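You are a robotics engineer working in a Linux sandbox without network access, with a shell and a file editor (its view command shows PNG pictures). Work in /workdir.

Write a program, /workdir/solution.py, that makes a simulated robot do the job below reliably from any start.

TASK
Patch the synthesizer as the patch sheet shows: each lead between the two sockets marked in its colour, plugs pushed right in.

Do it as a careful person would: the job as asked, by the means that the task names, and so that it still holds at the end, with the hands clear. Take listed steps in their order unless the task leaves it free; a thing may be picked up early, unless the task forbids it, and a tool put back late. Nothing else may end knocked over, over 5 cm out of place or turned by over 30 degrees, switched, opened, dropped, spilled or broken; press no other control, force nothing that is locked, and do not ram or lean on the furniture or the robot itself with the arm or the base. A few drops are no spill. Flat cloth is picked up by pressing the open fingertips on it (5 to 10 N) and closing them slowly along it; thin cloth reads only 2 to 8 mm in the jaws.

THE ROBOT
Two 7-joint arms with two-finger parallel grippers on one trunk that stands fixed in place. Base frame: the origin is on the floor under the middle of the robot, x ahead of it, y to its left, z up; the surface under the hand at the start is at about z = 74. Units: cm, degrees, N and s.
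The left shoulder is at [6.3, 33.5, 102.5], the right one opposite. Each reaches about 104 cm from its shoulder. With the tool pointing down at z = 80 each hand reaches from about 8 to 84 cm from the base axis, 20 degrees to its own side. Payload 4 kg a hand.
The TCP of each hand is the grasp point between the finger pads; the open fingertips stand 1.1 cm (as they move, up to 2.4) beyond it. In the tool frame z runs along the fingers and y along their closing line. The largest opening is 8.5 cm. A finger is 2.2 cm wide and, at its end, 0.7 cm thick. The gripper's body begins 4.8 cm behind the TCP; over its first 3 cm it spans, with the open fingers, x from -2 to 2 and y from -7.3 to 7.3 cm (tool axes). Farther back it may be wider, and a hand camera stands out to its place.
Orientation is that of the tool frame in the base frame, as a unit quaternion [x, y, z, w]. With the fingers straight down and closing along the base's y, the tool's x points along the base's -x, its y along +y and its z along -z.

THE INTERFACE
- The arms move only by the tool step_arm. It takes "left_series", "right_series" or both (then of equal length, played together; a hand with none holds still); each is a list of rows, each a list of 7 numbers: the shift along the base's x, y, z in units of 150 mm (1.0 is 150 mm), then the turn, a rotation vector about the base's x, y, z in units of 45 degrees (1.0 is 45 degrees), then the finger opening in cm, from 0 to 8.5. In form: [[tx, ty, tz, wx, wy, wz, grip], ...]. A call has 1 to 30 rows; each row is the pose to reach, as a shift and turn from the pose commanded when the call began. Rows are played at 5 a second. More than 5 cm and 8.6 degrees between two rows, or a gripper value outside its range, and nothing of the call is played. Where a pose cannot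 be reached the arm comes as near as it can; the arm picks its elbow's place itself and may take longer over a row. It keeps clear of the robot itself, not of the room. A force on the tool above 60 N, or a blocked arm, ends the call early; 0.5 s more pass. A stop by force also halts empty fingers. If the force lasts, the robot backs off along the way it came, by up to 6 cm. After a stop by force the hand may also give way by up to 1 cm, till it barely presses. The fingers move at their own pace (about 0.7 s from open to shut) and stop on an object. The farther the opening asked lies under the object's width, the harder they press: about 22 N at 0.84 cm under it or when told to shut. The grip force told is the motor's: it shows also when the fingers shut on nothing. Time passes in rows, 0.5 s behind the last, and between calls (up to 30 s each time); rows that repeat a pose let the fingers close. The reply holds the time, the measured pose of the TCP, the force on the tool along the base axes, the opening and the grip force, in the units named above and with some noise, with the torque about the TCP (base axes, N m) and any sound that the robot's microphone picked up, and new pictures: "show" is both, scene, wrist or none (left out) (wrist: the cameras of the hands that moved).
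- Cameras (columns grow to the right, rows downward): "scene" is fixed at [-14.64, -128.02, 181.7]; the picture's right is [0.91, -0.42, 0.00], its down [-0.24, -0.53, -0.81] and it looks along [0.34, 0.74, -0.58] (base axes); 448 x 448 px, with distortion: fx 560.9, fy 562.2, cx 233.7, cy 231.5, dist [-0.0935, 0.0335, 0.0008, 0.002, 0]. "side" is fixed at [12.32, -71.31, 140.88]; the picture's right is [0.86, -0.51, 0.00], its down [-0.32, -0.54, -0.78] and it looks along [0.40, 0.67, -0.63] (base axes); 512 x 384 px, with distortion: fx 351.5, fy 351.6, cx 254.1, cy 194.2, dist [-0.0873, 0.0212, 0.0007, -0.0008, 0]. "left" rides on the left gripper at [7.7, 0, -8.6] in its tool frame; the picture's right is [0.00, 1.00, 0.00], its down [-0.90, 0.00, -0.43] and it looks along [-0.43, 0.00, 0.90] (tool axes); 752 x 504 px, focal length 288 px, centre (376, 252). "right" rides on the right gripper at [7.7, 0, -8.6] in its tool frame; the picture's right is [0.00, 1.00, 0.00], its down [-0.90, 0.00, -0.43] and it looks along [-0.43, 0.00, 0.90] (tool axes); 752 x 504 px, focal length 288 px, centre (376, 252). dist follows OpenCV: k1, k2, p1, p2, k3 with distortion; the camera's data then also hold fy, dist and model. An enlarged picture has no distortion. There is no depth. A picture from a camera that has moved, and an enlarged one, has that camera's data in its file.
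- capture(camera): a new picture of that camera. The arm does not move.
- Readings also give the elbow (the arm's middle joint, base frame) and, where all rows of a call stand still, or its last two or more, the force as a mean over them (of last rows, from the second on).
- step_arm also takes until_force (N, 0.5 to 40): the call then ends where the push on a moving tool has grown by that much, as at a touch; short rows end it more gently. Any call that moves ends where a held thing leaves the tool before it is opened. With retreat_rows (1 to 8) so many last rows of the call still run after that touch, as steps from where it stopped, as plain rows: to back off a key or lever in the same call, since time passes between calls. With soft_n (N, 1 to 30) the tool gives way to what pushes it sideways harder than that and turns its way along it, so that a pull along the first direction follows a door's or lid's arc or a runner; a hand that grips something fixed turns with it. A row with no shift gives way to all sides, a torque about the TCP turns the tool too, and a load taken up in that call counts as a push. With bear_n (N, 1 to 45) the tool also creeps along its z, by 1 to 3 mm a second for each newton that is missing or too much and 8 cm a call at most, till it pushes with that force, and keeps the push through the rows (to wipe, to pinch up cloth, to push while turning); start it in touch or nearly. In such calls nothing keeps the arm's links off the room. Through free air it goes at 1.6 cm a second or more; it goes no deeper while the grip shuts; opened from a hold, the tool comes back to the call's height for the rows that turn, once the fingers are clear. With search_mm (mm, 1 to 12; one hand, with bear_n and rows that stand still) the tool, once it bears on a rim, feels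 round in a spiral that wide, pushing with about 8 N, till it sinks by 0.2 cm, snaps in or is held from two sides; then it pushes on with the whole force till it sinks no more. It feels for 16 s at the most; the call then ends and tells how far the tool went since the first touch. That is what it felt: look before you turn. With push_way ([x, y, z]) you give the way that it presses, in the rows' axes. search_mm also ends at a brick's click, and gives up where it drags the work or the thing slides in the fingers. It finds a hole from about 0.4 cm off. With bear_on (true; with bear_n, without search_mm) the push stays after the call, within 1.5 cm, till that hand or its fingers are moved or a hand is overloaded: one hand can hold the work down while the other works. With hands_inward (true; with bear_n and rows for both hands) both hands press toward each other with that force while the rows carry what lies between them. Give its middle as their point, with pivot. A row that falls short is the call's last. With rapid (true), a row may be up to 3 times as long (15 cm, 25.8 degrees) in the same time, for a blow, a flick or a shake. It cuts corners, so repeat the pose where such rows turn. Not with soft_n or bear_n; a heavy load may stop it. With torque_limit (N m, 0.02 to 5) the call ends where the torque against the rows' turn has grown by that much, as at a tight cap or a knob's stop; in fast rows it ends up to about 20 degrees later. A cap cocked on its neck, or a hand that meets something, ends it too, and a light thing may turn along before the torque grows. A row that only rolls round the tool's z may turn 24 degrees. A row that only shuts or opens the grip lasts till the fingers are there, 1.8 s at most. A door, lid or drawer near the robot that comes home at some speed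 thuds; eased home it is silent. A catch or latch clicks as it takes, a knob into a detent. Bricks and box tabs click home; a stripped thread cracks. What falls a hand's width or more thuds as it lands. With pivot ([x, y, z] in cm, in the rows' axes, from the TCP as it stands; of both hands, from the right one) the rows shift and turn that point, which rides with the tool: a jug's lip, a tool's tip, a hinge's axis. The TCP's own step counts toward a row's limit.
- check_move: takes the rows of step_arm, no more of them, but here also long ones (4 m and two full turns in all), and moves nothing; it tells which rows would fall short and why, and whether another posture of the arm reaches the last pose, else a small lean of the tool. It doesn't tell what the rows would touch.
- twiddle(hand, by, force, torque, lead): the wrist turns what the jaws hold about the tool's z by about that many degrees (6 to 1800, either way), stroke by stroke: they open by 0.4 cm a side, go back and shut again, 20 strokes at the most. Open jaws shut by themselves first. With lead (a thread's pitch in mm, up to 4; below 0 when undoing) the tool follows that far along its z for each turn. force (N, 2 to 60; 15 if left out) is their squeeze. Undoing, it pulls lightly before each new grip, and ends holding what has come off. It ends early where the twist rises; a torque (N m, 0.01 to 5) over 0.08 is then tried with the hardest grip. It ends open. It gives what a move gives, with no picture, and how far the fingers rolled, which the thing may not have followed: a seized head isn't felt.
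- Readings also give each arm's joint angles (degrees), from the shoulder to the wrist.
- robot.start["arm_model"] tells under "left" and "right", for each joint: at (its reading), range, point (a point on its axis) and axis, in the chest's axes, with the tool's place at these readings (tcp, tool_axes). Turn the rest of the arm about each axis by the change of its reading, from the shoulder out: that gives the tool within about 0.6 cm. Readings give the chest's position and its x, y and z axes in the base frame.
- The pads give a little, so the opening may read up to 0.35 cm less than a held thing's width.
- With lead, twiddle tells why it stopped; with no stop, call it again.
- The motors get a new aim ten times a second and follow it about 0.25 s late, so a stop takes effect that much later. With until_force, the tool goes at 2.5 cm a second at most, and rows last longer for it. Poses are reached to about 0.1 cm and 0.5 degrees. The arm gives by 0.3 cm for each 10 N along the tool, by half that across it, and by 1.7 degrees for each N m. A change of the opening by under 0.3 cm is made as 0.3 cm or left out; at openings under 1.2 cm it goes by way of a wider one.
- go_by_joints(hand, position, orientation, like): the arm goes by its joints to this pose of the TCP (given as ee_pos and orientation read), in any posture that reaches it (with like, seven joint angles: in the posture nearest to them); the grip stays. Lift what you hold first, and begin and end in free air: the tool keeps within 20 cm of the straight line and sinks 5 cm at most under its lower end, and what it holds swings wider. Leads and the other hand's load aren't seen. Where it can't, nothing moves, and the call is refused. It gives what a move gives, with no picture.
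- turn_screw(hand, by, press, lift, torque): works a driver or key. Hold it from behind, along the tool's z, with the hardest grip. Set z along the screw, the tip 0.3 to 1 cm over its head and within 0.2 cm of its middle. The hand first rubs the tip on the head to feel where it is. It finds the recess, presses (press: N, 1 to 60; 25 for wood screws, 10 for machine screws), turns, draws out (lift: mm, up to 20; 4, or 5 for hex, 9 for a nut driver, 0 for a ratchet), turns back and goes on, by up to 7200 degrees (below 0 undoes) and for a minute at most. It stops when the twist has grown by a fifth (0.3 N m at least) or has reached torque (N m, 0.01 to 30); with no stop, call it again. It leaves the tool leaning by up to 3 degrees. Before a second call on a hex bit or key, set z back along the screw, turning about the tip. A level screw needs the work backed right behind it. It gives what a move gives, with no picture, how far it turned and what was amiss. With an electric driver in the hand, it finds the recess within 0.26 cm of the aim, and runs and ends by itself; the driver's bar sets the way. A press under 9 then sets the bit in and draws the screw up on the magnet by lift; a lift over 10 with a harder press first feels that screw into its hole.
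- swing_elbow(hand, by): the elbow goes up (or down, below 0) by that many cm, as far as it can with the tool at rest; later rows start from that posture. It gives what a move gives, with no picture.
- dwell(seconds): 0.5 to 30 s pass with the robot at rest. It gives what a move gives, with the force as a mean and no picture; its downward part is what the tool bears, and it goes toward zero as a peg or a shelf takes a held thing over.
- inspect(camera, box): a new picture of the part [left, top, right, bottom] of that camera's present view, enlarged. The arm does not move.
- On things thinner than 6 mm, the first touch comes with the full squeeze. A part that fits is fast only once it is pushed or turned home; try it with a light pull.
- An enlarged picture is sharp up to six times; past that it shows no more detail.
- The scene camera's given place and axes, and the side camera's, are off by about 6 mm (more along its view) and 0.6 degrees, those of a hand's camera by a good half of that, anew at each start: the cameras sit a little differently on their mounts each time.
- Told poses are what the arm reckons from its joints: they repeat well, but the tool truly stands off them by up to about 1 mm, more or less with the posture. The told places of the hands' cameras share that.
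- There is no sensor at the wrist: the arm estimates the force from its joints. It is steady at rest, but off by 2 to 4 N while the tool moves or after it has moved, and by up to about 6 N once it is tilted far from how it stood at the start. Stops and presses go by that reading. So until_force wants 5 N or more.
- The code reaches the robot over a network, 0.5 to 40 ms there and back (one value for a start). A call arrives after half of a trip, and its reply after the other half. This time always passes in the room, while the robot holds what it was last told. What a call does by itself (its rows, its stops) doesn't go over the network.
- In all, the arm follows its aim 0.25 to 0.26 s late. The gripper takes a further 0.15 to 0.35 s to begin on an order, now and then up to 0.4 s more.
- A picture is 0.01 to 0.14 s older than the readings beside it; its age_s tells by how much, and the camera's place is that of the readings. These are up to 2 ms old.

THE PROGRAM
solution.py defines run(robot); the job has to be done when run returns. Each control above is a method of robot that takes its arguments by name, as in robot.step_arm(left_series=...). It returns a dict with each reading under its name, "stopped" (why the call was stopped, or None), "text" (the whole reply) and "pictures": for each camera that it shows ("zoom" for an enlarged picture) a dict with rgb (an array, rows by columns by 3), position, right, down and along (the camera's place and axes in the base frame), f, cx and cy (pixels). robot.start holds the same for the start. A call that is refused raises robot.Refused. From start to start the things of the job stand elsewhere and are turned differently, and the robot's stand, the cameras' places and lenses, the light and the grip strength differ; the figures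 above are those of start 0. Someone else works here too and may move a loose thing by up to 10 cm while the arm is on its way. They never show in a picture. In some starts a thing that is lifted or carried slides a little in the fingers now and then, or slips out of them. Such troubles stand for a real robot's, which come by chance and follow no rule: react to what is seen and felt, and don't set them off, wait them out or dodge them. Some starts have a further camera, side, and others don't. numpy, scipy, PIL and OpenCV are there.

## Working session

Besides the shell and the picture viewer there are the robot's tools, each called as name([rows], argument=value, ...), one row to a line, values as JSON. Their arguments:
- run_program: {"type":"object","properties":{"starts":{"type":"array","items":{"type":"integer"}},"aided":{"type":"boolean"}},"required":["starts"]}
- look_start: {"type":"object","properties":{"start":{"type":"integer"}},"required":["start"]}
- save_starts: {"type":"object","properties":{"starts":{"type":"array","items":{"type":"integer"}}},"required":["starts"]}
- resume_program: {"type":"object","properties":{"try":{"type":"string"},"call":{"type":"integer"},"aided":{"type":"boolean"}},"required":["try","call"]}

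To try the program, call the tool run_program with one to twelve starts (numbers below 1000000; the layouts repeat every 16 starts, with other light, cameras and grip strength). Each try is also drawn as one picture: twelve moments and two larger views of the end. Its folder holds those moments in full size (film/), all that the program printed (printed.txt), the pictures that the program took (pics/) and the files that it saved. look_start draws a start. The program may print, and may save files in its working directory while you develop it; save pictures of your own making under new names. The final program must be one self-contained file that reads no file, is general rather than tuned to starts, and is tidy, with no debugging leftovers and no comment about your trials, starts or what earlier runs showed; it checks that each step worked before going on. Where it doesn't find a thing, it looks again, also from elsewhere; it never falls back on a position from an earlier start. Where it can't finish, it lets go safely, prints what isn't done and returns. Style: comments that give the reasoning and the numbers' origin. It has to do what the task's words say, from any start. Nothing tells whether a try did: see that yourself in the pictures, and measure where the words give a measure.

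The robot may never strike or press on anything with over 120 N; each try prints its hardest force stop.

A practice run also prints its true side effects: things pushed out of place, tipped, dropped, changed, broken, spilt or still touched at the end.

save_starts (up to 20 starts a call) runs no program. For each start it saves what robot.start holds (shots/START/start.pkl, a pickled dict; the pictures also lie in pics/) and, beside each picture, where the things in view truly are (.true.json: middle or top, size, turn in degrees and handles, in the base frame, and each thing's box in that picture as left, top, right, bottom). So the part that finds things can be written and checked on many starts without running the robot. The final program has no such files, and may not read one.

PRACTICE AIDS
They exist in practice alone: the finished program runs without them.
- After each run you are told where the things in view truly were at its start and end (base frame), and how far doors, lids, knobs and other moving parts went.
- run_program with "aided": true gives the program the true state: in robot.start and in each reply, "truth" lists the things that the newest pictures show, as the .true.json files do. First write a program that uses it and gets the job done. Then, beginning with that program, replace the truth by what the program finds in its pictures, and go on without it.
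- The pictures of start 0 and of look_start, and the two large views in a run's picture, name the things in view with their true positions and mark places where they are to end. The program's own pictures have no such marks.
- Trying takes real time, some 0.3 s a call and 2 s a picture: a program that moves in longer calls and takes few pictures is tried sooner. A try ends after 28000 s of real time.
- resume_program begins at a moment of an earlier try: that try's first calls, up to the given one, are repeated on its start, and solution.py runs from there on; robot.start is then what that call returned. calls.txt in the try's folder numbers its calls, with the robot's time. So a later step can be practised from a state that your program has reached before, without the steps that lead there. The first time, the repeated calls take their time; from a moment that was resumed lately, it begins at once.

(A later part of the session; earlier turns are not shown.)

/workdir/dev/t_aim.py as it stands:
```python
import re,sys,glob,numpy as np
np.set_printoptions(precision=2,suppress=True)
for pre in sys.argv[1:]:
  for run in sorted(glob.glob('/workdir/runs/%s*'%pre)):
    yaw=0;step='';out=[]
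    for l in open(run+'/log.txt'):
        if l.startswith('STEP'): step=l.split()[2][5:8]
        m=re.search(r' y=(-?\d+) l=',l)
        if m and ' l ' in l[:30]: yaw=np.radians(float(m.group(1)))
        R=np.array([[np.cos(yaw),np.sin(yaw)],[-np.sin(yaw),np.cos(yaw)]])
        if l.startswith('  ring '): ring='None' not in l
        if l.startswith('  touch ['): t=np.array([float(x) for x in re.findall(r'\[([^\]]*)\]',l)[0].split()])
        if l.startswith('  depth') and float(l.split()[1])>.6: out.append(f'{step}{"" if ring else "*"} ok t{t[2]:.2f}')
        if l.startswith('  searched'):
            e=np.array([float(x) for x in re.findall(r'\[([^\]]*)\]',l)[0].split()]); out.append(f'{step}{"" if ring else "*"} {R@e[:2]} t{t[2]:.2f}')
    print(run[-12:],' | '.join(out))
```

run_program(starts=[19,22,24,28,30,18], aided=true)

```text
start 19: the program ran to its end; ended at 1247 s after 526 calls; force stops 0; side effects: none; picture: runs/014_start19/film.png
truly, at the start (base frame, cm): red patch lead middle [44.4, -26.0, 74.3]; red plug middle [33.7, -29.8, 74.7], turned -84.0 degrees; red plug middle [33.3, -25.9, 74.7], turned 96.0 degrees; yellow patch lead middle [48.7, -5.2, 74.5]; yellow plug middle [37.6, -7.0, 74.7], turned -90.0 degrees; yellow plug middle [37.6, -3.0, 74.7], turned -90.0 degrees; green patch lead middle [58.0, -3.1, 74.3]; green plug middle [46.9, -5.0, 74.7], turned -91.0 degrees; green plug middle [46.9, -1.0, 74.7], turned 90.0 degrees; blue patch lead middle [53.7, -31.4, 74.3]; blue plug middle [42.6, -33.4, 74.7], turned -90.0 degrees; blue plug middle [42.7, -29.7, 74.7], turned 93.0 degrees; purple patch lead middle [48.7, -11.8, 74.3]; purple plug middle [37.6, -13.8, 74.7], turned -90.0 degrees; purple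 plug middle [37.6, -9.8, 74.7], turned 90.0 degrees; synthesizer amp knob middle [51.7, 17.2, 80.0], turned to 135.0 degrees (shut 0.0, open 270.0)
truly, at the end (base frame, cm): red patch lead middle [39.4, 29.4, 87.7]; red plug middle [44.5, 20.0, 79.9], turned -16.0 degrees; red plug middle [31.7, 37.6, 79.9], turned -171.0 degrees; yellow patch lead middle [39.4, 34.5, 86.6]; yellow plug middle [40.5, 29.8, 79.9], turned 10.0 degrees; yellow plug middle [33.7, 32.8, 79.9], turned -174.0 degrees; green patch lead middle [41.7, 29.7, 86.4]; green plug middle [42.5, 24.9, 79.9], turned 2.0 degrees; green plug middle [35.7, 27.8, 79.9], turned -169.0 degrees; blue patch lead middle [37.8, 17.5, 83.0]; blue plug middle [37.7, 22.9, 79.9], turned -178.0 degrees; blue plug middle [46.5, 15.1, 79.9], turned 39.0 degrees; purple patch lead middle [44.2, 15.7, 88.7]; purple plug middle [41.7, 13.1, 79.9], turned -35.0 degrees; purple plug middle [39.7, 18.0, 79.9], turned -171.0 degrees; synthesizer clock knob middle [41.6, 41.8, 80.0], turned to 135.0 degrees (shut 0.0, open 270.0)
truly, parts that move: synthesizer amp knob turns from 0 (shut) to 270 (open) degrees: 135 at the start, 135 to 135 on the way, 135 at the end; synthesizer filter knob turns from 0 (shut) to 270 (open) degrees: 135 at the start, 135 to 135 on the way, 135 at the end; synthesizer tone knob turns from 0 (shut) to 270 (open) degrees: 135 at the start, 135 to 135 on the way, 135 at the end; synthesizer envelope knob turns from 0 (shut) to 270 (open) degrees: 135 at the start, 135 to 135 on the way, 135 at the end; synthesizer clock knob turns from 0 (shut) to 270 (open) degrees: 135 at the start, 135 to 135 on the way, 135 at the end; synthesizer wobble knob turns from 0 (shut) to 270 (open) degrees: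 135 at the start, 135 to 135 on the way, 135 at the end
[]

start 22: the program ran to its end; ended at 1104 s after 473 calls; force stops 0; side effects: none; picture: runs/014_start22/film.png
truly, at the start (base frame, cm): red patch lead middle [37.5, -26.9, 74.3]; red plug middle [26.9, -30.8, 74.7], turned -80.0 degrees; red plug middle [26.2, -26.9, 74.7], turned 100.0 degrees; yellow patch lead middle [43.7, -10.0, 74.3]; yellow plug middle [32.6, -12.0, 74.7], turned -90.0 degrees; yellow plug middle [32.6, -8.0, 74.7], turned 90.0 degrees; green patch lead middle [49.7, -2.7, 74.3]; green plug middle [38.5, -4.1, 74.7], turned -93.0 degrees; green plug middle [38.7, -0.2, 74.7], turned 88.0 degrees; blue patch lead middle [51.1, -36.4, 74.3]; blue plug middle [39.9, -37.8, 74.7], turned -93.0 degrees; blue plug middle [40.0, -33.9, 74.7], turned 88.0 degrees; purple patch lead middle [44.2, -17.6, 74.3]; purple plug middle [33.0, -19.3, 74.7], turned -92.0 degrees; purple plug middle [33.1, -15.3, 74.7], turned 89.0 degrees; synthesizer amp knob middle [46.9, 7.4, 80.0], turned to 135.0 degrees (shut 0.0, open 270.0)
truly, at the end (base frame, cm): red patch lead middle [42.1, 23.3, 87.9]; red plug middle [41.9, 13.3, 79.9], turned -49.0 degrees; red plug middle [38.9, 34.9, 79.9], turned -168.0 degrees; yellow patch lead middle [36.2, 26.3, 83.0]; yellow plug middle [38.4, 29.6, 79.9], turned -172.0 degrees; yellow plug middle [43.0, 23.8, 79.9], turned -23.0 degrees; green patch lead middle [35.5, 21.4, 82.6]; green plug middle [37.8, 24.3, 79.9], turned -176.0 degrees; green plug middle [42.5, 18.5, 79.9], turned -19.0 degrees; blue patch lead middle [35.4, 13.7, 83.0]; blue plug middle [37.3, 19.1, 79.9], turned -178.0 degrees; blue plug middle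 [41.4, 8.0, 79.9], turned -36.0 degrees; purple patch lead middle [32.8, 12.6, 82.3]; purple plug middle [36.7, 13.8, 79.9], turned -177.0 degrees; purple plug middle [36.2, 8.5, 79.9], turned -62.0 degrees; synthesizer clock knob middle [49.7, 33.8, 80.0], turned to 135.0 degrees (shut 0.0, open 270.0)
truly, parts that move: synthesizer amp knob turns from 0 (shut) to 270 (open) degrees: 135 at the start, 135 to 135 on the way, 135 at the end; synthesizer tone knob turns from 0 (shut) to 270 (open) degrees: 135 at the start, 135 to 135 on the way, 135 at the end; synthesizer filter knob turns from 0 (shut) to 270 (open) degrees: 135 at the start, 135 to 135 on the way, 135 at the end; synthesizer envelope knob turns from 0 (shut) to 270 (open) degrees: 135 at the start, 135 to 135 on the way, 135 at the end; synthesizer clock knob turns from 0 (shut) to 270 (open) degrees: 135 at the start, 135 to 135 on the way, 135 at the end; synthesizer wobble knob turns from 0 (shut) to 270 (open) degrees: 135 at the start, 135 to 135 on the way, 135 at the end
[]

start 24: the program ran to its end; ended at 1076 s after 486 calls; force stops 0; side effects: none; picture: runs/014_start24/film.png
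truly, at the start (base frame, cm): red patch lead middle [54.0, -32.2, 74.3]; red plug middle [43.0, -29.8, 74.7], turned -117.0 degrees; red plug middle [44.5, -26.1, 74.7], turned 68.0 degrees; yellow patch lead middle [43.7, -10.0, 74.3]; yellow plug middle [32.6, -12.0, 74.7], turned -90.0 degrees; yellow plug middle [32.6, -8.0, 74.7], turned 90.0 degrees; green patch lead middle [40.5, 4.2, 74.3]; green plug middle [31.8, -3.1, 74.7], turned -58.0 degrees; green plug middle [29.8, 0.2, 74.7], turned 122.0 degrees; blue patch lead middle [40.4, -32.3, 74.3]; blue plug middle [31.2, -38.8, 74.7], turned -65.0 degrees; blue plug middle [29.5, -35.2, 74.7], turned 116.0 degrees; purple patch lead middle [44.4, -17.8, 74.3]; purple plug middle [33.3, -19.3, 74.7], turned -93.0 degrees; purple plug middle [33.4, -15.4, 74.7], turned 88.0 degrees; synthesizer amp knob middle [48.5, 12.9, 80.1], turned to 135.0 degrees (shut 0.0, open 270.0)
truly, at the end (base frame, cm): red patch lead middle [34.4, 3.0, 76.4]; red plug middle [41.9, -3.2, 74.7], turned -113.0 degrees; red plug middle [37.0, -5.7, 74.8], turned 158.0 degrees; yellow patch lead middle [38.5, 31.5, 86.9]; yellow plug middle [38.9, 26.6, 79.9], turned -5.0 degrees; yellow plug middle [32.4, 30.4, 79.9], turned -163.0 degrees; green patch lead middle [32.6, 21.9, 84.1]; green plug middle [33.8, 25.3, 79.9], turned -164.0 degrees; green plug middle [40.3, 21.5, 79.9], turned 89.0 degrees; blue patch lead middle [35.8, 14.3, 83.7]; blue plug middle [35.3, 20.1, 79.9], turned -171.0 degrees; blue plug middle [43.1, 11.3, 79.9], turned -22.0 degrees; purple patch lead middle [40.7, 12.1, 89.1]; purple plug middle [38.1, 9.9, 79.9], turned -51.0 degrees; purple plug middle [36.7, 15.0, 79.9], turned -163.0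 degrees; synthesizer clock knob middle [41.4, 38.4, 80.0], turned to 135.0 degrees (shut 0.0, open 270.0)
truly, parts that move: synthesizer amp knob turns from 0 (shut) to 270 (open) degrees: 135 at the start, 135 to 135 on the way, 135 at the end; synthesizer filter knob turns from 0 (shut) to 270 (open) degrees: 135 at the start, 135 to 135 on the way, 135 at the end; synthesizer envelope knob turns from 0 (shut) to 270 (open) degrees: 135 at the start, 135 to 135 on the way, 135 at the end; synthesizer tone knob turns from 0 (shut) to 270 (open) degrees: 135 at the start, 135 to 135 on the way, 135 at the end; synthesizer clock knob turns from 0 (shut) to 270 (open) degrees: 135 at the start, 135 to 135 on the way, 135 at the end; synthesizer wobble knob turns from 0 (shut) to 270 (open) degrees: 135 at the start, 135 to 135 on the way, 135 at the end
['red']

start 28: the program ran to its end; ended at 790 s after 380 calls; force stops 0; side effects: none; picture: runs/014_start28/film.png
truly, at the start (base frame, cm): red patch lead middle [43.3, -32.6, 74.3]; red plug middle [33.5, -38.3, 74.7], turned -70.0 degrees; red plug middle [32.2, -34.5, 74.7], turned 110.0 degrees; yellow patch lead middle [48.7, -15.0, 74.4]; yellow plug middle [37.6, -17.0, 74.7], turned -90.0 degrees; yellow plug middle [37.6, -13.0, 74.7], turned 90.0 degrees; green patch lead middle [49.2, -10.3, 74.4]; green plug middle [38.1, -7.8, 74.7], turned -113.0 degrees; green plug middle [39.6, -4.2, 74.7], turned -114.0 degrees; blue patch lead middle [58.8, -40.2, 74.3]; blue plug middle [47.7, -42.2, 74.7], turned -90.0 degrees; blue plug middle [47.7, -38.2, 74.7], turned 90.0 degrees; purple patch lead middle [53.0, -21.3, 74.4]; purple plug middle [42.1, -24.2, 74.7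], turned -85.0 degrees; purple plug middle [41.8, -20.2, 74.7], turned 95.0 degrees; synthesizer amp knob middle [46.0, 3.9, 80.0], turned to 135.0 degrees (shut 0.0, open 270.0)
truly, at the end (base frame, cm): red patch lead middle [33.9, -11.5, 75.7]; red plug middle [38.9, -1.8, 75.1], turned -63.0 degrees; red plug middle [33.9, -3.0, 74.9], turned 26.0 degrees; yellow patch lead middle [42.6, 24.9, 85.6]; yellow plug middle [41.0, 20.0, 79.9], turned -22.0 degrees; yellow plug middle [35.9, 25.5, 79.9], turned -156.0 degrees; green patch lead middle [33.7, 17.0, 83.2]; green plug middle [35.8, 20.2, 79.9], turned 175.0 degrees; green plug middle [40.8, 14.7, 79.9], turned -7.0 degrees; blue patch lead middle [58.8, -40.2, 74.3]; blue plug middle [47.7, -42.2, 74.7], turned -90.0 degrees; blue plug middle [47.7, -38.2, 74.7], turned 90.0 degrees; purple patch lead middle [53.0, -21.3, 74.3]; purple plug middle [42.1, -24.2, 74.7], turned -85.0 degrees; purple plug middle [41.8, -20.2, 74.7], turned 95.0 degrees; synthesizer tone knob middle [46.6, 19.8, 80.0], turned to 135.0 degrees (shut 0.0, open 270.0)
truly, parts that move: synthesizer amp knob turns from 0 (shut) to 270 (open) degrees: 135 at the start, 135 to 135 on the way, 135 at the end; synthesizer tone knob turns from 0 (shut) to 270 (open) degrees: 135 at the start, 135 to 135 on the way, 135 at the end; synthesizer filter knob turns from 0 (shut) to 270 (open) degrees: 135 at the start, 135 to 135 on the way, 135 at the end; synthesizer envelope knob turns from 0 (shut) to 270 (open) degrees: 135 at the start, 135 to 135 on the way, 135 at the end; synthesizer clock knob turns from 0 (shut) to 270 (open) degrees: 135 at the start, 135 to 135 on the way, 135 at the end; synthesizer wobble knob turns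 from 0 (shut) to 270 (open) degrees: 135 at the start, 135 to 135 on the way, 135 at the end
['red', 'blue', 'purple']

start 30: the program ran to its end; ended at 1389 s after 597 calls; force stops 0; side effects: none; picture: runs/014_start30/film.png
truly, at the start (base frame, cm): red patch lead middle [41.6, -25.8, 74.3]; red plug middle [33.2, -33.3, 74.7], turned -59.0 degrees; red plug middle [31.1, -30.0, 74.7], turned 122.0 degrees; yellow patch lead middle [48.7, -10.0, 74.3]; yellow plug middle [37.6, -12.0, 74.7], turned -90.0 degrees; yellow plug middle [37.6, -8.0, 74.7], turned 90.0 degrees; green patch lead middle [52.0, 1.1, 74.3]; green plug middle [41.3, -2.5, 74.7], turned -82.0 degrees; green plug middle [40.7, 1.4, 74.7], turned 99.0 degrees; blue patch lead middle [55.3, -35.0, 74.3]; blue plug middle [44.5, -38.2, 74.7], turned -84.0 degrees; blue plug middle [44.0, -34.3, 74.7], turned 97.0 degrees; purple patch lead middle [48.7, -16.8, 74.3]; purple plug middle [37.6, -18.8, 74.7], turned -90.0 degrees; purple plug middle [37.6, -14.8, 74.7], turned 90.0 degrees; synthesizer amp knob middle [46.5, 12.6, 80.0], turned to 135.0 degrees (shut 0.0, open 270.0)
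truly, at the end (base frame, cm): red patch lead middle [39.0, 29.3, 84.1]; red plug middle [41.7, 40.8, 79.9], turned -170.0 degrees; red plug middle [42.2, 19.0, 79.9], turned -57.0 degrees; yellow patch lead middle [38.0, 32.5, 83.0]; yellow plug middle [40.6, 35.6, 79.9], turned -172.0 degrees; yellow plug middle [44.5, 29.3, 79.9], turned -24.0 degrees; green patch lead middle [37.3, 27.2, 81.9]; green plug middle [39.4, 30.4, 79.9], turned -176.0 degrees; green plug middle [43.3, 24.1, 79.9], turned -25.0 degrees; blue patch lead middle [32.6, 27.1, 77.7]; blue plug middle [31.3, 16.2, 74.7], turned 176.0 degrees; blue plug middle [34.0, 17.5, 79.9], turned 146.0 degrees; purple patch lead middle [40.1, 15.1, 88.4]; purple plug middle [36.0, 14.9, 79.9], turned 1.0 degrees; purple plug middle [37.1, 20.1, 79.9], turned -157.0 degrees; synthesizer clock knob middle [52.2, 38.5, 80.0], turned to 135.0 degrees (shut 0.0, open 270.0)
truly, parts that move: synthesizer amp knob turns from 0 (shut) to 270 (open) degrees: 135 at the start, 135 to 135 on the way, 135 at the end; synthesizer filter knob turns from 0 (shut) to 270 (open) degrees: 135 at the start, 135 to 135 on the way, 135 at the end; synthesizer tone knob turns from 0 (shut) to 270 (open) degrees: 135 at the start, 135 to 135 on the way, 135 at the end; synthesizer envelope knob turns from 0 (shut) to 270 (open) degrees: 135 at the start, 135 to 135 on the way, 135 at the end; synthesizer clock knob turns from 0 (shut) to 270 (open) degrees: 135 at the start, 135 to 135 on the way, 135 at the end; synthesizer wobble knob turns from 0 (shut) to 270 (open) degrees: 135 at the start, 135 to 135 on the way, 135 at the end
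['blue']

start 18: the program ran to its end; ended at 716 s after 351 calls; force stops 0; side effects: none; picture: runs/014_start18/film.png
truly, at the start (base frame, cm): red patch lead middle [53.1, -32.1, 74.3]; red plug middle [42.3, -35.4, 74.7], turned -84.0 degrees; red plug middle [41.8, -31.5, 74.7], turned 97.0 degrees; yellow patch lead middle [48.7, -15.0, 74.3]; yellow plug middle [37.6, -17.0, 74.7], turned -90.0 degrees; yellow plug middle [37.6, -13.0, 74.7], turned 90.0 degrees; green patch lead middle [45.5, -7.9, 74.3]; green plug middle [34.4, -10.0, 74.7], turned -90.0 degrees; green plug middle [34.3, -6.0, 74.7], turned 91.0 degrees; blue patch lead middle [49.5, -41.3, 74.3]; blue plug middle [38.5, -43.5, 74.7], turned -89.0 degrees; blue plug middle [38.4, -39.5, 74.7], turned 91.0 degrees; purple patch lead middle [47.2, -23.3, 74.3]; purple plug middle [35.9, -24.3, 74.7], turned -96.0 degrees; purple plug middle [36.3, -20.3, 74.7], turned 85.0 degrees; synthesizer amp knob middle [44.5, 5.6, 80.0], turned to 135.0 degrees (shut 0.0, open 270.0)
truly, at the end (base frame, cm): red patch lead middle [53.1, -32.1, 74.3]; red plug middle [42.3, -35.4, 74.7], turned -84.0 degrees; red plug middle [41.8, -31.5, 74.7], turned 97.0 degrees; yellow patch lead middle [43.9, 27.6, 84.9]; yellow plug middle [41.8, 22.2, 79.9], turned -23.0 degrees; yellow plug middle [37.6, 28.4, 79.9], turned -171.0 degrees; green patch lead middle [42.1, 21.1, 88.4]; green plug middle [40.8, 17.0, 79.9], turned -28.0 degrees; green plug middle [36.7, 23.1, 79.9], turned -167.0 degrees; blue patch lead middle [49.5, -41.3, 74.3]; blue plug middle [38.5, -43.5, 74.7], turned -89.0 degrees; blue plug middle [38.4, -39.5, 74.7], turned 91.0 degrees; purple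 patch lead middle [52.6, -1.0, 76.4]; purple plug middle [45.9, -4.8, 75.0], turned -21.0 degrees; purple plug middle [41.5, -3.3, 74.8], turned -80.0 degrees; synthesizer filter knob middle [46.4, 16.0, 80.0], turned to 135.0 degrees (shut 0.0, open 270.0)
truly, parts that move: synthesizer amp knob turns from 0 (shut) to 270 (open) degrees: 135 at the start, 135 to 135 on the way, 135 at the end; synthesizer tone knob turns from 0 (shut) to 270 (open) degrees: 135 at the start, 135 to 135 on the way, 135 at the end; synthesizer filter knob turns from 0 (shut) to 270 (open) degrees: 135 at the start, 135 to 135 on the way, 135 at the end; synthesizer envelope knob turns from 0 (shut) to 270 (open) degrees: 135 at the start, 135 to 135 on the way, 135 at the end; synthesizer clock knob turns from 0 (shut) to 270 (open) degrees: 135 at the start, 135 to 135 on the way, 135 at the end; synthesizer wobble knob turns from 0 (shut) to 270 (open) degrees: 135 at the start, 135 to 135 on the way, 135 at the end
['red', 'blue', 'purple']
```

```bash
cd /workdir/dev; cat > tl.py <<'EOF'
import re,sys,glob
for pre in sys.argv[1:]:
  for run in sorted(glob.glob('/workdir/runs/%s*'%pre)):
    out=[];last='';n=0;col=''
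    for l in open(run+'/log.txt'):
        l=l.rstrip()
        if l.startswith('#'): n=l.split()[0]
        if l.startswith('STEP'):
            w=l.split()
            if len(w)==3 and w[1]!=col: col=w[1]; out.append('\n  '+col.upper()+':')
            if w[-1]!='back_off': out.append({'hand_over_first':'ho1','hand_over_second':'ho2','plug_first':'P1','plug_second':'P2'}.get(w[-1],w[-1]))
        elif l.startswith('TROUBLE'): out.append('[%s %s]'%(n,l[8:].replace(col+' ','',1).replace('the ','')[:70]))
        elif l.startswith('  searched'): out.append('s')
        elif l.startswith('  pushed'): out.append('p')
        elif l.startswith('  panel') and float(l.split()[1])>.25: out.append('moved%.1f'%float(l.split()[1]))
        elif l.startswith('  front') and (l.split()[1]=='None' or abs(float(l.split()[1])-3)>.25): out.append('front'+l.split()[1][:4])
        elif l.startswith('  handing') and float(l.split()[-2])>8: out.append('turned%.0f'%float(l.split()[-2]))
        elif l.startswith('  ring None'): out.append('noring')
        elif l.startswith('  gaps'): last=l
        elif 'heard:' in l and 'heard: snap' not in l: out.append('{%s %s}'%(n,l.split('heard: ')[1][:20]))
    print(run[-12:],' '.join(out)); 
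    if last: print('  ',re.sub(r'[(),: ]+',' ',last))
EOF
python3 tl.py 014
```

```text
/014_start18 survey 
  YELLOW: pick ho1 catch P1 p ho2 P2 p 
  GREEN: pick ho1 catch P1 s p ho2 P2 p 
  RED: pick [#196 a move was stopped: stopped in row 4 (left hand): arm was blocked (upp] pick [#199 a move was stopped: stopped in row 4 (left hand): arm was blocked (upp] pick [#202 a move was stopped: stopped in row 4 (left hand): arm was blocked (upp] start_afresh pick [#205 a move was stopped: stopped in row 4 (left hand): arm was blocked (upp] pick [#208 a move was stopped: stopped in row 4 (left hand): arm was blocked (upp] pick [#211 a move was stopped: stopped in row 4 (left hand): arm was blocked (upp] start_afresh pick [#214 a move was stopped: stopped in row 4 (left hand): arm was blocked (upp] pick [#217 a move was stopped: stopped in row 4 (left hand): arm was blocked (upp] pick [#220 a move was stopped: stopped in row 4 (left hand): arm was blocked (upp] start_afresh pick [#223 a move was stopped: stopped in row 4 (left hand): arm was blocked (upp] pick [#226 a move was stopped: stopped in row 4 (left hand): arm was blocked (upp] pick [#229 a move was stopped: stopped in row 3 (left hand): arm was blocked (upp] start_afresh 
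  BLUE: pick [#232 a move was stopped: stopped in row 4 (left hand): arm was blocked (upp] pick [#235 a move was stopped: stopped in row 4 (left hand): arm was blocked (upp] pick [#238 a move was stopped: stopped in row 4 (left hand): arm was blocked (upp] start_afresh pick [#241 a move was stopped: stopped in row 4 (left hand): arm was blocked (upp] pick [#244 a move was stopped: stopped in row 4 (left hand): arm was blocked (upp] pick [#247 a move was stopped: stopped in row 3 (left hand): arm was blocked (upp] start_afresh pick [#250 a move was stopped: stopped in row 3 (left hand): arm was blocked (upp] pick [#253 a move was stopped: stopped in row 3 (left hand): arm was blocked (upp] pick [#256 a move was stopped: stopped in row 4 (left hand): arm was blocked (upp] start_afresh pick [#259 a move was stopped: stopped in row 3 (left hand): arm was blocked (upp] pick [#262 a move was stopped: stopped in row 3 (left hand): arm was blocked (upp] pick [#265 a move was stopped: stopped in row 4 (left hand): arm was blocked (upp] start_afresh 
  PURPLE: pick [#268 a move was stopped: stopped in row 4 (left hand): arm was blocked (upp] pick [#271 a move was stopped: stopped in row 3 (left hand): arm was blocked (upp] pick [#274 a move was stopped: stopped in row 2 (left hand): arm was blocked (upp] start_afresh pick ho1 [#297 left hand fell short of [ 47.1  -5.3 124.6  90.  -24.6]] ho1 [#302 left hand fell short of [ 47.1  -7.8 125.3  90.   -9.9]] ho1 [#308 a move was stopped: stopped in row 4 (left hand): arm was blocked (upp] start_afresh [#311 a move was stopped: stopped in row 4 (left hand): arm was blocked (upp] ho1 [#314 left hand fell short of [ 47.1  -5.2 124.6  89.9 -24.7]] ho1 [#319 left hand fell short of [ 47.1  -7.8 125.3  90.1 -10.1]] ho1 [#325 a move was stopped: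 stopped in row 4 (left hand): arm was blocked; com] start_afresh [#328 a move was stopped: stopped in row 4 (left hand): arm was blocked (upp] ho1 [#331 left hand fell short of [ 47.1  -5.2 124.6  90.1 -24.8]] ho1 [#336 left hand fell short of [ 47.1  -7.7 125.4  90.1  -9.9]] ho1 [#342 a move was stopped: stopped in row 5 (left hand): arm was blocked (upp] start_afresh [#345 a move was stopped: stopped in row 4 (left hand): arm was blocked (upp] start_afresh [#346 a move was stopped: stopped in row 3 (left hand): arm was blocked; com] {#347 thud | hardest press} inspect [#350 left hand fell short of [ 38.   -2.7 122.2  87.1   0. ]] park_left [#351 a move was stopped: stopped in row 12 (left hand): arm was blocked (up]
/014_start19 survey 
  YELLOW: pick ho1 catch P1 s p ho2 P2 p 
  GREEN: pick ho1 catch P1 s p ho2 P2 p 
  RED: pick ho1 catch P1 s p ho2 P2 s p 
  BLUE: pick ho1 catch [#313 left hand fell short of [ 45.4  -2.  119.  160.  -25. ]] catch [#328 left hand fell short of [ 42.2   0.1 106.2 180.   -5. ]] P1 s p ho2 [#347 a move was stopped: stopped in row 16 (left hand): arm was blocked; co] ho2 [#355 a move was stopped: stopped in row 4 (left hand): arm was blocked (for] ho2 [#359 a move was stopped: stopped in row 3 (left hand): arm was blocked (for] start_afresh {#362 thud | hardest press} unplug {#375 pop | hardest press } catch P1 p ho2 P2 s p 
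  PURPLE: pick ho1 catch P1 p ho2 P2 p inspect park_left
    gaps { 1 0 -1.3 2 1 -0.04 2 0 0.02 3 1 -0.04 0 0 0.06 4 1 0.0 3 0 -0.04 5 1 0.0 4 0 -0.26 5 0 -0.04}
/014_start22 survey 
  YELLOW: pick ho1 catch P1 s p ho2 P2 p 
  GREEN: pick ho1 catch P1 noring s p ho2 P2 p 
  RED: pick ho1 [#219 left hand fell short of [ 48.6  -5.9 125.8  90.  -10. ]] ho1 [#224 left hand fell short of [ 48.6  -6.8 126.   90.   -5. ]] ho1 catch P1 s p ho2 P2 p 
  BLUE: pick ho1 catch P1 noring p ho2 P2 p 
  PURPLE: pick ho1 catch P1 noring s p ho2 P2 p inspect park_left
    gaps { 1 0 -0.46 2 1 -0.06 2 0 -0.06 3 1 -0.08 0 0 0.0 4 1 -0.06 3 0 -0.08 5 1 -0.12 4 0 -0.08 5 0 0.06}
/014_start24 survey 
  YELLOW: pick ho1 catch P1 p ho2 [#92 a move was stopped: stopped in row 5 (left hand): arm was blocked (upp] ho2 P2 p 
  GREEN: pick ho1 turned20 catch P1 noring p ho2 P2 p 
  RED: pick ho1 catch [#234 left hand fell short of [ 43.7  -5.  119.1 160.  -25. ]] catch [#239 left hand fell short of [ 37.9  -7.7 119.1  70.  -25. ]] catch [#244 left hand fell short of [ 38.7  -7.2 119.1  79.9   0. ]] start_afresh [#249 left hand fell short of [ 52.4  -9.  111.6  90.    0. ]] catch [#252 left hand fell short of [ 43.7  -5.  119.1 160.  -25. ]] catch [#257 left hand fell short of [ 37.9  -7.7 119.1  70.  -25. ]] catch [#262 left hand fell short of [ 38.6  -7.2 119.1  80.7   0. ]] start_afresh [#267 left hand fell short of [ 52.4  -9.  111.6  90.    0. ]] catch [#270 left hand fell short of [ 43.7  -5.  119.1 160.  -25. ]] catch [#275 left hand fell short of [ 37.9  -7.7 119.1  70.  -25. ]] catch [#280 left hand fell short of [ 38.5  -7.2 119.1  79.2   0. ]] start_afresh [#285 left hand fell short of [ 52.4  -9.  111.6  90.    0. ]] catch [#288 left hand fell short of [ 43.7  -5.  119.1 160.  -25. ]] catch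 [#293 left hand fell short of [ 37.9  -7.7 119.1  70.  -25. ]] catch [#298 left hand fell short of [ 38.4  -7.2 119.1  77.7   0. ]] start_afresh [#303 left hand fell short of [ 52.4  -9.  111.6  90.    0. ]] start_afresh [#306 left hand fell short of [ 52.4  -9.  111.6  90.    0. ]] {#307 thud, thud | hardest} 
  BLUE: pick [#308 a move was stopped: stopped in row 18 (left hand): arm was blocked (up] pick [#311 a move was stopped: stopped in row 4 (left hand): arm was blocked (upp] pick ho1 catch P1 p ho2 P2 p 
  PURPLE: pick ho1 catch P1 p ho2 P2 p inspect park_left
    gaps { 1 0 -2.54 2 1 -0.06 2 0 -0.08 3 1 -0.08 3 0 -0.08 5 1 -0.12 4 0 -0.5 5 0 -0.16}
/014_start28 survey 
  YELLOW: pick ho1 catch P1 p ho2 P2 p 
  GREEN: pick ho1 catch P1 s p ho2 P2 s p 
  RED: pick ho1 catch P1 [#238 a move was stopped: stopped in row 9 (left hand): arm was blocked (upp] P1 [#249 a move was stopped: stopped in row 1 (left hand): arm was blocked (upp] P1 [#256 a move was stopped: stopped in row 7 (left hand): arm was blocked (upp] start_afresh [#260 left hand fell short of [ 41.7  -8.1 106.2 180.   -5. ]] P1 [#261 a move was stopped: stopped in row 9 (left hand): arm was blocked (upp] P1 [#264 a move was stopped: stopped in row 3 (left hand): arm was blocked (upp] P1 [#267 a move was stopped: stopped in row 3 (left hand): arm was blocked (upp] start_afresh [#271 left hand fell short of [ 41.7  -8.1 106.2 180.   -5. ]] P1 [#272 a move was stopped: stopped in row 9 (left hand): arm was blocked (upp] P1 [#275 a move was stopped: stopped in row 3 (left hand): arm was blocked (upp] P1 [#278 a move was stopped: stopped in row 3 (left hand): arm was blocked (upp] start_afresh [#282 left hand fell short of [ 41.7  -8.1 106.2 180.   -5. ]] P1 [#283 a move was stopped: stopped in row 10 (left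 hand): arm was blocked (up] P1 [#286 a move was stopped: stopped in row 3 (left hand): arm was blocked (upp] P1 [#289 a move was stopped: stopped in row 3 (left hand): arm was blocked (upp] start_afresh [#293 left hand fell short of [ 41.7  -8.1 106.2 180.   -5. ]] start_afresh [#295 left hand fell short of [ 41.7  -8.1 106.2 180.   -5. ]] {#296 thud | hardest press} start_afresh [#297 a move was stopped: stopped in row 9 (left hand): arm was blocked (for] {#298 thud | hardest press} 
  BLUE: pick [#299 a move was stopped: stopped in row 4 (left hand): arm was blocked; com] pick [#302 a move was stopped: stopped in row 3 (left hand): arm was blocked (for] pick [#305 a move was stopped: stopped in row 4 (left hand): arm was blocked (upp] start_afresh pick [#308 a move was stopped: stopped in row 3 (left hand): arm was blocked (upp] pick [#311 a move was stopped: stopped in row 3 (left hand): arm was blocked (upp] pick [#314 a move was stopped: stopped in row 3 (left hand): arm was blocked (upp] start_afresh pick [#317 a move was stopped: stopped in row 3 (left hand): arm was blocked (upp] pick [#320 a move was stopped: stopped in row 3 (left hand): arm was blocked (upp] pick [#323 a move was stopped: stopped in row 3 (left hand): arm was blocked (upp] start_afresh pick [#326 a move was stopped: stopped in row 3 (left hand): arm was blocked (upp] pick [#329 a move was stopped: stopped in row 3 (left hand): arm was blocked (upp] pick [#332 a move was stopped: stopped in row 3 (left hand): arm was blocked (upp] start_afresh 
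  PURPLE: pick [#335 a move was stopped: stopped in row 3 (left hand): arm was blocked (upp] pick [#338 a move was stopped: stopped in row 4 (left hand): arm was blocked (upp] pick [#341 a move was stopped: stopped in row 3 (left hand): arm was blocked (upp] start_afresh pick [#344 a move was stopped: stopped in row 4 (left hand): arm was blocked (upp] pick [#347 a move was stopped: stopped in row 4 (left hand): arm was blocked (upp] pick [#350 a move was stopped: stopped in row 3 (left hand): arm was blocked (upp] start_afresh pick [#353 a move was stopped: stopped in row 3 (left hand): arm was blocked (upp] pick [#356 a move was stopped: stopped in row 3 (left hand): arm was blocked (upp] pick [#359 a move was stopped: stopped in row 3 (left hand): arm was blocked (upp] start_afresh pick [#362 a move was stopped: stopped in row 3 (left hand): arm was blocked (upp] pick [#365 a move was stopped: stopped in row 4 (left hand): arm was blocked (upp] pick [#368 a move was stopped: stopped in row 3 (left hand): arm was blocked (upp] start_afresh inspect [#379 left hand fell short of [ 32.7   8.  103.4  60.   25. ]] park_left [#380 a move was stopped: stopped in row 10 (left hand): arm was blocked (up]
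    gaps { 1 0 -0.04 2 1 -0.04 2 0 -0.06 3 1 -0.08}
/014_start30 survey 
  YELLOW: pick ho1 catch P1 p ho2 P2 p 
  GREEN: pick ho1 catch P1 noring p ho2 P2 p 
  RED: pick ho1 catch P1 p ho2 P2 p 
  BLUE: pick ho1 catch P1 noring p ho2 [#328 a move was stopped: stopped in row 15 (left hand): arm was blocked (up] ho2 [#336 a move was stopped: stopped in row 3 (left hand): arm was blocked (upp] ho2 [#340 a move was stopped: stopped in row 3 (left hand): arm was blocked (upp] start_afresh unplug [#356 a move was stopped: stopped in row 8 (left hand): held thing left tool] {#359 pop | hardest press } P2 [#360 cable does not reach] P2 [#363 cable does not reach] P2 [#366 cable does not reach] start_afresh {#369 thud | hardest press} unplug [#378 plug in socket could not be gripped] unplug [#389 plug in socket could not be gripped] start_afresh unplug [#400 plug in socket could not be gripped] unplug [#411 plug in socket could not be gripped] unplug [#422 plug in socket could not be gripped] start_afresh 
  PURPLE: pick [#427 a move was stopped: stopped in row 17 (left hand): arm was blocked (up] pick [#430 a move was stopped: stopped in row 4 (left hand): arm was blocked (upp] pick ho1 catch [#464 left hand fell short of [ 47.9  -2.4 119.  160.  -25. ]] catch [#479 left hand fell short of [ 44.7  -0.4 106.2 180.   -5. ]] P1 noring p ho2 [#499 a move was stopped: stopped in row 5 (left hand): arm was blocked (for] ho2 [#507 a move was stopped: stopped in row 4 (left hand): arm was blocked (for] ho2 [#511 a move was stopped: stopped in row 3 (left hand): arm was blocked (for] start_afresh {#514 thud | hardest press} unplug {#527 pop | hardest press } catch P1 noring p ho2 P2 p inspect park_left
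    gaps { 1 0 -0.04 2 1 -0.02 2 0 -0.06 3 1 0.0 0 0 -0.02 4 1 -0.02 3 0 inf 4 0 0.02 5 0 -0.06}
```

```bash
cd /workdir/dev; cat > lq.py <<'EOF'
import re,sys,glob
run=sorted(glob.glob('/workdir/runs/%s*'%sys.argv[1]))[-1]; a,b=int(sys.argv[2]),int(sys.argv[3]); h=sys.argv[4] if len(sys.argv)>4 else 'lr'; w=int(sys.argv[5]) if len(sys.argv)>5 else 90
for l in open(run+'/log.txt'):
    m=re.match(r'#(\d+) t=\d+ \w+ ([lr]) (\S+) p=\[(.*?)\] y=(\S+) l=(\S+) F=\[(.*?)\] w=(\S+) g=(\S+) q=([-0-9 ]*)(.*)',l)
    if m and a<=int(m[1])<=b and m[2] in h:
        print(m[1],m[2],m[3].split('>',1)[-1][:22],'(%s)'%' '.join('%.0f'%float(x) for x in m[4].split()),m[5],m[6],'F%.0f'%sum(float(x)**2 for x in m[7].split(','))**.5,'w'+m[8][:3],'q',m[10].strip(),re.sub(r'\| hardest press.*','',m[11])[:w])
EOF
python3 lq.py 014_start18 1 197 l 0 | awk '{k=$3; if (k!=p) print; p=k}' | grep -v -E "feel_tip|push_home|set_grip|let_go|insert" | cut -c1-100; grep "^#196" /workdir/runs/014_start18/log.txt | cut -c100-600
```

```text
2 l survey (38 1 112) 0 0 F1 w8.5 q 33 20 -18 70 6 91 130 
4 l travel (42 22 113) 0 0 F1 w8.5 q 7 9 -11 82 2 90 161 
12 l shift (38 15 84) 150 -0 F2 w0.0 q 36 26 9 118 -7 37 8 
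17 l travel (42 22 101) 45 0 F2 w8.5 q 14 12 -3 100 1 68 117 
58 l take_over (42 -5 124) 89 -26 F2 w4.0 q 44 20 17 53 -28 95 56 
65 l travel (45 -10 119) 160 -25 F2 w1.4 q 74 24 36 58 -5 79 -23 
74 l catch>carry (42 -7 106) -180 -5 F1 w1.4 q 69 32 35 65 -14 84 -38 
75 l plug_first>carry (38 28 106) -180 -5 F2 w1.4 q 57 -4 45 106 4 72 -13 
78 l plug_first (38 28 89) -170 19 F1 w1.4 q 36 34 47 108 -25 71 14 
81 l shift (40 29 86) -170 20 F1 w1.4 q 33 39 45 106 -28 69 15 
84 l shift (38 28 85) -170 20 F2 w1.4 q 33 38 44 110 -28 66 16 
87 l shift (40 29 88) -170 20 F1 w2.5 q 32 36 44 104 -26 71 14 
88 l withdraw (41 29 103) -170 -0 F2 w2.5 q 51 9 52 103 -7 72 -7 
90 l travel (39 21 106) 90 -25 F3 w4.0 q 55 5 63 106 -30 77 106 
94 l take_over (34 21 105) 90 -26 F2 w4.0 q 63 -9 59 115 -20 68 93 
101 l plug_second (42 22 101) 84 0 F2 w1.4 q 67 17 65 102 -17 71 98 
107 l shift (42 20 86) 84 20 F3 w1.4 q 72 42 58 110 -19 52 88 
110 l shift (42 22 84) 84 20 F5 w1.4 q 69 41 56 113 -19 48 90 
113 l shift (42 20 88) 84 20 F2 w2.5 q 73 39 58 109 -16 55 86 
114 l withdraw (42 19 103) 84 0 F2 w2.5 q 69 16 61 98 -15 74 91 
115 l travel (41 31 115) 110 -0 F2 w2.5 q 65 9 75 83 -9 94 79 
138 l take_over (42 -5 124) 90 -25 F2 w4.0 q 65 25 58 53 -47 103 65 
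145 l travel (45 -9 119) 160 -25 F3 w1.4 q 91 35 83 60 -36 86 -5 
154 l catch>carry (42 -7 106) 180 -5 F2 w1.4 q 83 45 78 64 -43 96 -19 
155 l plug_first>carry (37 23 106) 180 -5 F1 w1.4 q 108 19 113 107 -19 76 9 
158 l plug_first (37 23 89) -170 20 F1 w1.4 q 52 41 65 108 -36 79 19 
161 l shift (39 23 86) -170 20 F2 w1.4 q 49 46 62 107 -40 77 21 
164 l shift (37 23 85) -170 20 F1 w1.4 q 50 44 62 110 -40 75 21 
168 l shift (39 23 88) -170 21 F2 w2.5 q 48 44 62 104 -37 80 19 
169 l withdraw (40 24 103) -170 0 F3 w2.5 q 78 20 85 103 -21 76 2 
171 l travel (38 16 106) 90 -25 F3 w4.0 q 130 -3 124 108 -24 70 93 
175 l take_over (33 16 105) 90 -25 F1 w4.0 q 129 8 131 115 -32 74 103 
182 l plug_second (41 17 101) 84 -0 F1 w1.4 q 160 -17 126 101 15 69 58 
188 l shift (41 15 86) 84 20 F1 w1.4 q 176 -68 93 106 69 102 -4 
191 l shift (41 17 84) 84 20 F2 w1.4 q 173 -66 97 109 68 97 -2 
194 l shift (41 15 88) 84 20 F2 w2.5 q 175 -63 95 105 65 99 -1 
195 l withdraw (40 14 103) 84 0 F1 w2.5 q 158 -50 76 95 48 97 16 
196 l travel (40 15 105) 88 -0 F2 w2.5 q 154 -48 75 94 46 98 14 
197 l back_off>rest (40 15 105) 88 -0 F2 w2.5 q 154 -48 75 94 46 98 14 
0.1 q=154 -48 75 94 46 98 14 the left forearm leant on something, up to 22 N | stopped in row 4 (left hand): the arm was blocked (upper arm on something outside)
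```

```bash
cd /workdir/dev; python3 lq.py 014_start30 350 380 l 150 | cut -c1-220; grep -h -o "g=[0-9.]*" /workdir/runs/014_start18/log.txt | sort | uniq -c | sort -k1nr | head -3; for r in 18 19 22 24 28 30; do echo $r $(grep "push_home p=" /workdir/runs/014_start$r/log.txt | sed 's/.*F=\[.*, .*, \(.*\)\] w=.* g=\([0-9.]*\).*/\1(\2)/'); done; python3 t_aim.py 014 | cut -c1-420
```

```text
350 l travel (38 25 103) -170 0 F1 w2.9 q 127 -9 108 106 9 71 -32 hardest press of base, trunk or arm so far: 81 N
351 l travel (38 25 103) -170 -0 F1 w2.9 q 127 -9 108 106 10 71 -32 hardest press of base, trunk or arm so far: 81 N
353 l grip_standing (41 26 89) -170 20 F2 w2.9 q 150 -42 124 101 24 73 -44 hardest press of base, trunk or arm so far: 81 N
354 l grip_standing (39 25 83) -170 20 F4 w2.9 q 152 -47 129 108 29 62 -48 hardest press of base, trunk or arm so far: 81 N
355 l grip_standing>set_grip (39 25 83) -170 20 F5 w1.4 q 153 -47 129 108 29 62 -48 hardest press of base, trunk or arm so far: 81 N
356 l shift (39 25 84) -170 20 F2 w1.4 q 152 -45 128 108 28 63 -48 hardest press of base, trunk or arm so far: 81 N | stopped in row 8 (left hand): the held thing left the tool
357 l back_off>rest (39 25 84) -170 20 F2 w1.4 q 152 -45 128 108 28 63 -47 hardest press of base, trunk or arm so far: 81 N
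359 l back_off (39 25 92) -170 20 F7 w1.4 q 147 -37 121 103 21 74 -44 heard: pop 
360 l plug_second (39 22 95) 141 12 F6 w1.4 q 155 -38 108 102 34 81 -18 hardest press of base, trunk or arm so far: 81 N | stopped in row 12 (left hand): force
361 l back_off>rest (39 22 95) 141 12 F6 w1.4 q 155 -38 108 102 34 81 -18 hardest press of base, trunk or arm so far: 81 N
363 l plug_second (40 21 95) 137 11 F8 w1.4 q 154 -38 106 103 36 81 -15 hardest press of base, trunk or arm so far: 81 N | stopped in row 3 (left hand): force
364 l back_off>rest (39 21 95) 136 11 F8 w1.4 q 154 -38 106 103 36 81 -15 hardest press of base, trunk or arm so far: 81 N
366 l plug_second (40 21 96) 128 10 F2 w1.4 q 154 -38 103 104 38 81 -9 hardest press of base, trunk or arm so far: 81 N | stopped in row 5 (left hand): force
367 l back_off>rest (40 21 96) 128 11 F2 w1.4 q 154 -38 103 104 38 81 -9 hardest press of base, trunk or arm so far: 81 N
369 l let_go>set_grip>rest (40 21 96) 128 11 F2 w2.5 q 154 -38 103 104 38 81 -9 heard: thud 
370 l start_afresh>back_off> (40 21 96) 128 11 F2 w2.5 q 154 -38 103 104 38 81 -9 hardest press of base, trunk or arm so far: 81 N
373 l travel (38 25 103) 170 0 F2 w2.9 q 122 -19 92 106 20 74 -26 hardest press of base, trunk or arm so far: 81 N
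375 l grip_standing (41 25 89) 170 20 F2 w2.9 q 154 -46 119 99 32 79 -36 hardest press of base, trunk or arm so far: 81 N
376 l grip_standing (39 25 83) 170 20 F2 w2.9 q 155 -50 123 107 37 68 -40 hardest press of base, trunk or arm so far: 81 N
377 l grip_standing>set_grip (39 25 83) 170 20 F2 w0.2 q 155 -50 123 107 37 68 -40 hardest press of base, trunk or arm so far: 81 N
378 l let_go>set_grip>rest (39 25 83) 170 20 F2 w2.5 q 155 -50 123 107 37 68 -40 hardest press of base, trunk or arm so far: 81 N
379 l back_off>rest (39 25 83) 170 20 F2 w2.5 q 155 -50 123 107 37 68 -40 hardest press of base, trunk or arm so far: 81 N
    105 g=0.0
     96 g=0.1
     17 g=0.2
18 18.1(38.3) 12.4(37.6) 16.5(37.9) 9.8(37.3)
19 25.5(30.5) 23.2(31.0) 24.2(30.5) 21.1(30.5) 23.8(31.1) 19.1(30.4) 22.6(30.8) 20.0(31.2) 17.7(30.7) 19.8(31.2) 20.0(31.7)
22 18.7(27.1) 19.1(27.7) 19.6(27.5) 13.5(27.5) 21.4(27.5) 19.3(27.7) 19.9(28.0) 18.1(27.7) 20.3(27.6) 18.9(27.8)
24 18.1(40.8) 15.8(40.7) 21.6(40.8) 17.3(41.0) 21.5(40.9) 19.4(40.6) 18.6(40.8) 16.0(41.0)
28 12.7(25.2) 20.8(24.9) 18.6(24.9) 16.4(25.5)
30 21.8(26.8) 25.4(27.3) 21.8(26.5) 22.8(26.8) 20.1(27.1) 24.7(26.9) 22.4(27.2) 19.8(27.1) 18.3(27.1) 20.8(26.6)Traceback (most recent call last):
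  File "/workdir/dev/t_aim.py", line 7, in <module>
    if l.startswith('STEP'): step=l.split()[2][5:8]
                                  ~~~~~~~~~^^^
IndexError: list index out of range
```

```bash
cd /workdir/dev; python3 - <<'EOF'
import pickle,glob
for f in sorted(glob.glob('/workdir/shots/*/start.pkl'))[:20:3]:
    s=pickle.load(open(f,'rb')); print(f[-14:],s['chest position'],s['arm_model']['left'].keys() if hasattr(s['arm_model']['left'],'keys') else '',s['left_ee_pos'],s['right_ee_pos'],s['left_joint angles'])
print(s['arm_model']['left'])
EOF
sed -i 's/if l.startswith(.STEP.): step=l.split()\[2\]\[5:8\]/if l.startswith("STEP"): step=l.split()[-1][5:8]/' t_aim.py; python3 t_aim.py 014 | cut -c1-330
```

```text
ts/0/start.pkl [-0.01, -0.0, 102.47] dict_keys(['at', 'range', 'point', 'axis', 'slides', 'tcp', 'tool_axes']) [54.28, 2.3, 108.61] [48.18, -40.55, 103.16] [29.1, 38.7, -8.5, 44.1, 5.3, 97.5, 144.9]
s/11/start.pkl [-0.02, 0.02, 102.47] dict_keys(['at', 'range', 'point', 'axis', 'slides', 'tcp', 'tool_axes']) [37.29, 4.94, 103.68] [53.78, -49.97, 100.57] [38.3, 16.3, -4.5, 89.0, 1.3, 74.7, 136.9]
s/14/start.pkl [0.0, -0.01, 102.5] dict_keys(['at', 'range', 'point', 'axis', 'slides', 'tcp', 'tool_axes']) [53.02, 12.12, 100.34] [44.59, -31.06, 107.66] [4.2, 34.3, -35.6, 73.3, 19.6, 78.3, 141.1]
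ts/3/start.pkl [-0.0, -0.01, 102.48] dict_keys(['at', 'range', 'point', 'axis', 'slides', 'tcp', 'tool_axes']) [44.26, 12.44, 103.82] [47.89, -25.8, 101.52] [2.9, 22.0, -36.7, 85.3, 13.3, 77.1, 139.4]
ts/6/start.pkl [-0.01, -0.0, 102.47] dict_keys(['at', 'range', 'point', 'axis', 'slides', 'tcp', 'tool_axes']) [37.46, 3.47, 104.15] [50.61, -36.95, 102.78] [37.7, 17.8, -7.3, 86.1, 2.3, 76.3, 134.8]
ts/9/start.pkl [0.01, -0.0, 102.48] dict_keys(['at', 'range', 'point', 'axis', 'slides', 'tcp', 'tool_axes']) [45.44, 7.09, 105.99] [55.06, -48.86, 100.14] [20.6, 23.9, -20.0, 75.1, 8.1, 82.4, 139.8]
{'at': [20.56, 23.91, -20.05, 75.1, 8.14, 82.35, 139.8], 'range': [[-175.0, 175.0], [-126.0, 126.0], [-175.0, 175.0], [2.0, 145.0], [-175.0, 175.0], [-117.0, 117.0], [-175.0, 175.0]], 'point': [[6.0, 33.0, -12.84], [6.19, 33.5, 0.0], [14.4, 31.11, 19.23], [21.99, 27.62, 38.55], [37.39, 13.83, 35.87], [45.42, 7.05, 34.46], [45.42, 7.06, 17.72]], 'axis': [[0.0, 0.0, -1.0], [0.3512, 0.9363, 0.0], [0.3796, -0.1423, 0.9142], [0.6233, 0.7695, -0.139], [0.7583, -0.6382, -0.1329], [0.6441, 0.765, 0.0014], [0.001, 0.0009, -1.0]], 'slides': [False, False, False, False, False, False, False], 'tcp': [45.44, 7.07, 3.51], 'tool_axes': [[-1.0, -0.0019, -0.001], [-0.0019, 1.0, 0.0009], [0.001, 0.0009, -1.0]]}
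/014_start18 fir ok t-0.01 | sec ok t0.16 | fir [ 0.   -0.11] t0.05 | sec ok t0.14
/014_start19 fir [0.06 0.06] t0.01 | sec ok t-0.10 | fir [0.06 0.06] t-0.04 | sec ok t-0.06 | fir [0.04 0.04] t-0.00 | sec [ 0.16 -0.1 ] t-0.03 | fir [0.1  0.07] t0.04 | fir ok t-0.06 | sec [ 0.01 -0.08] t-0.03 | fir ok t-0.03 | sec ok t0.04
/014_start22 fir [ 0.02 -0.11] t0.01 | sec ok t0.15 | fir* [ 0.03 -0.07] t-0.04 | sec ok t0.11 | fir [-0.04 -0.04] t0.05 | sec ok t0.08 | fir* ok t0.05 | sec ok t0.13 | fir* [ 0.03 -0.08] t0.06 | sec ok t-0.01
/014_start24 fir ok t0.24 | sec ok t0.13 | fir* ok t0.15 | sec ok t0.04 | fir ok t0.14 | sec ok t0.04 | fir ok t0.04 | sec ok t0.04
/014_start28 fir ok t-0.02 | sec ok t0.02 | fir [0.12 0.04] t-0.04 | sec [ 0.28 -0.1 ] t-0.02
/014_start30 fir ok t-0.03 | sec ok t-0.01 | fir* ok t0.06 | sec ok t-0.03 | fir ok t0.07 | sec ok t0.07 | fir* ok t0.09 | fir* ok t0.13 | fir* ok t-0.02 | sec ok t0.08
```

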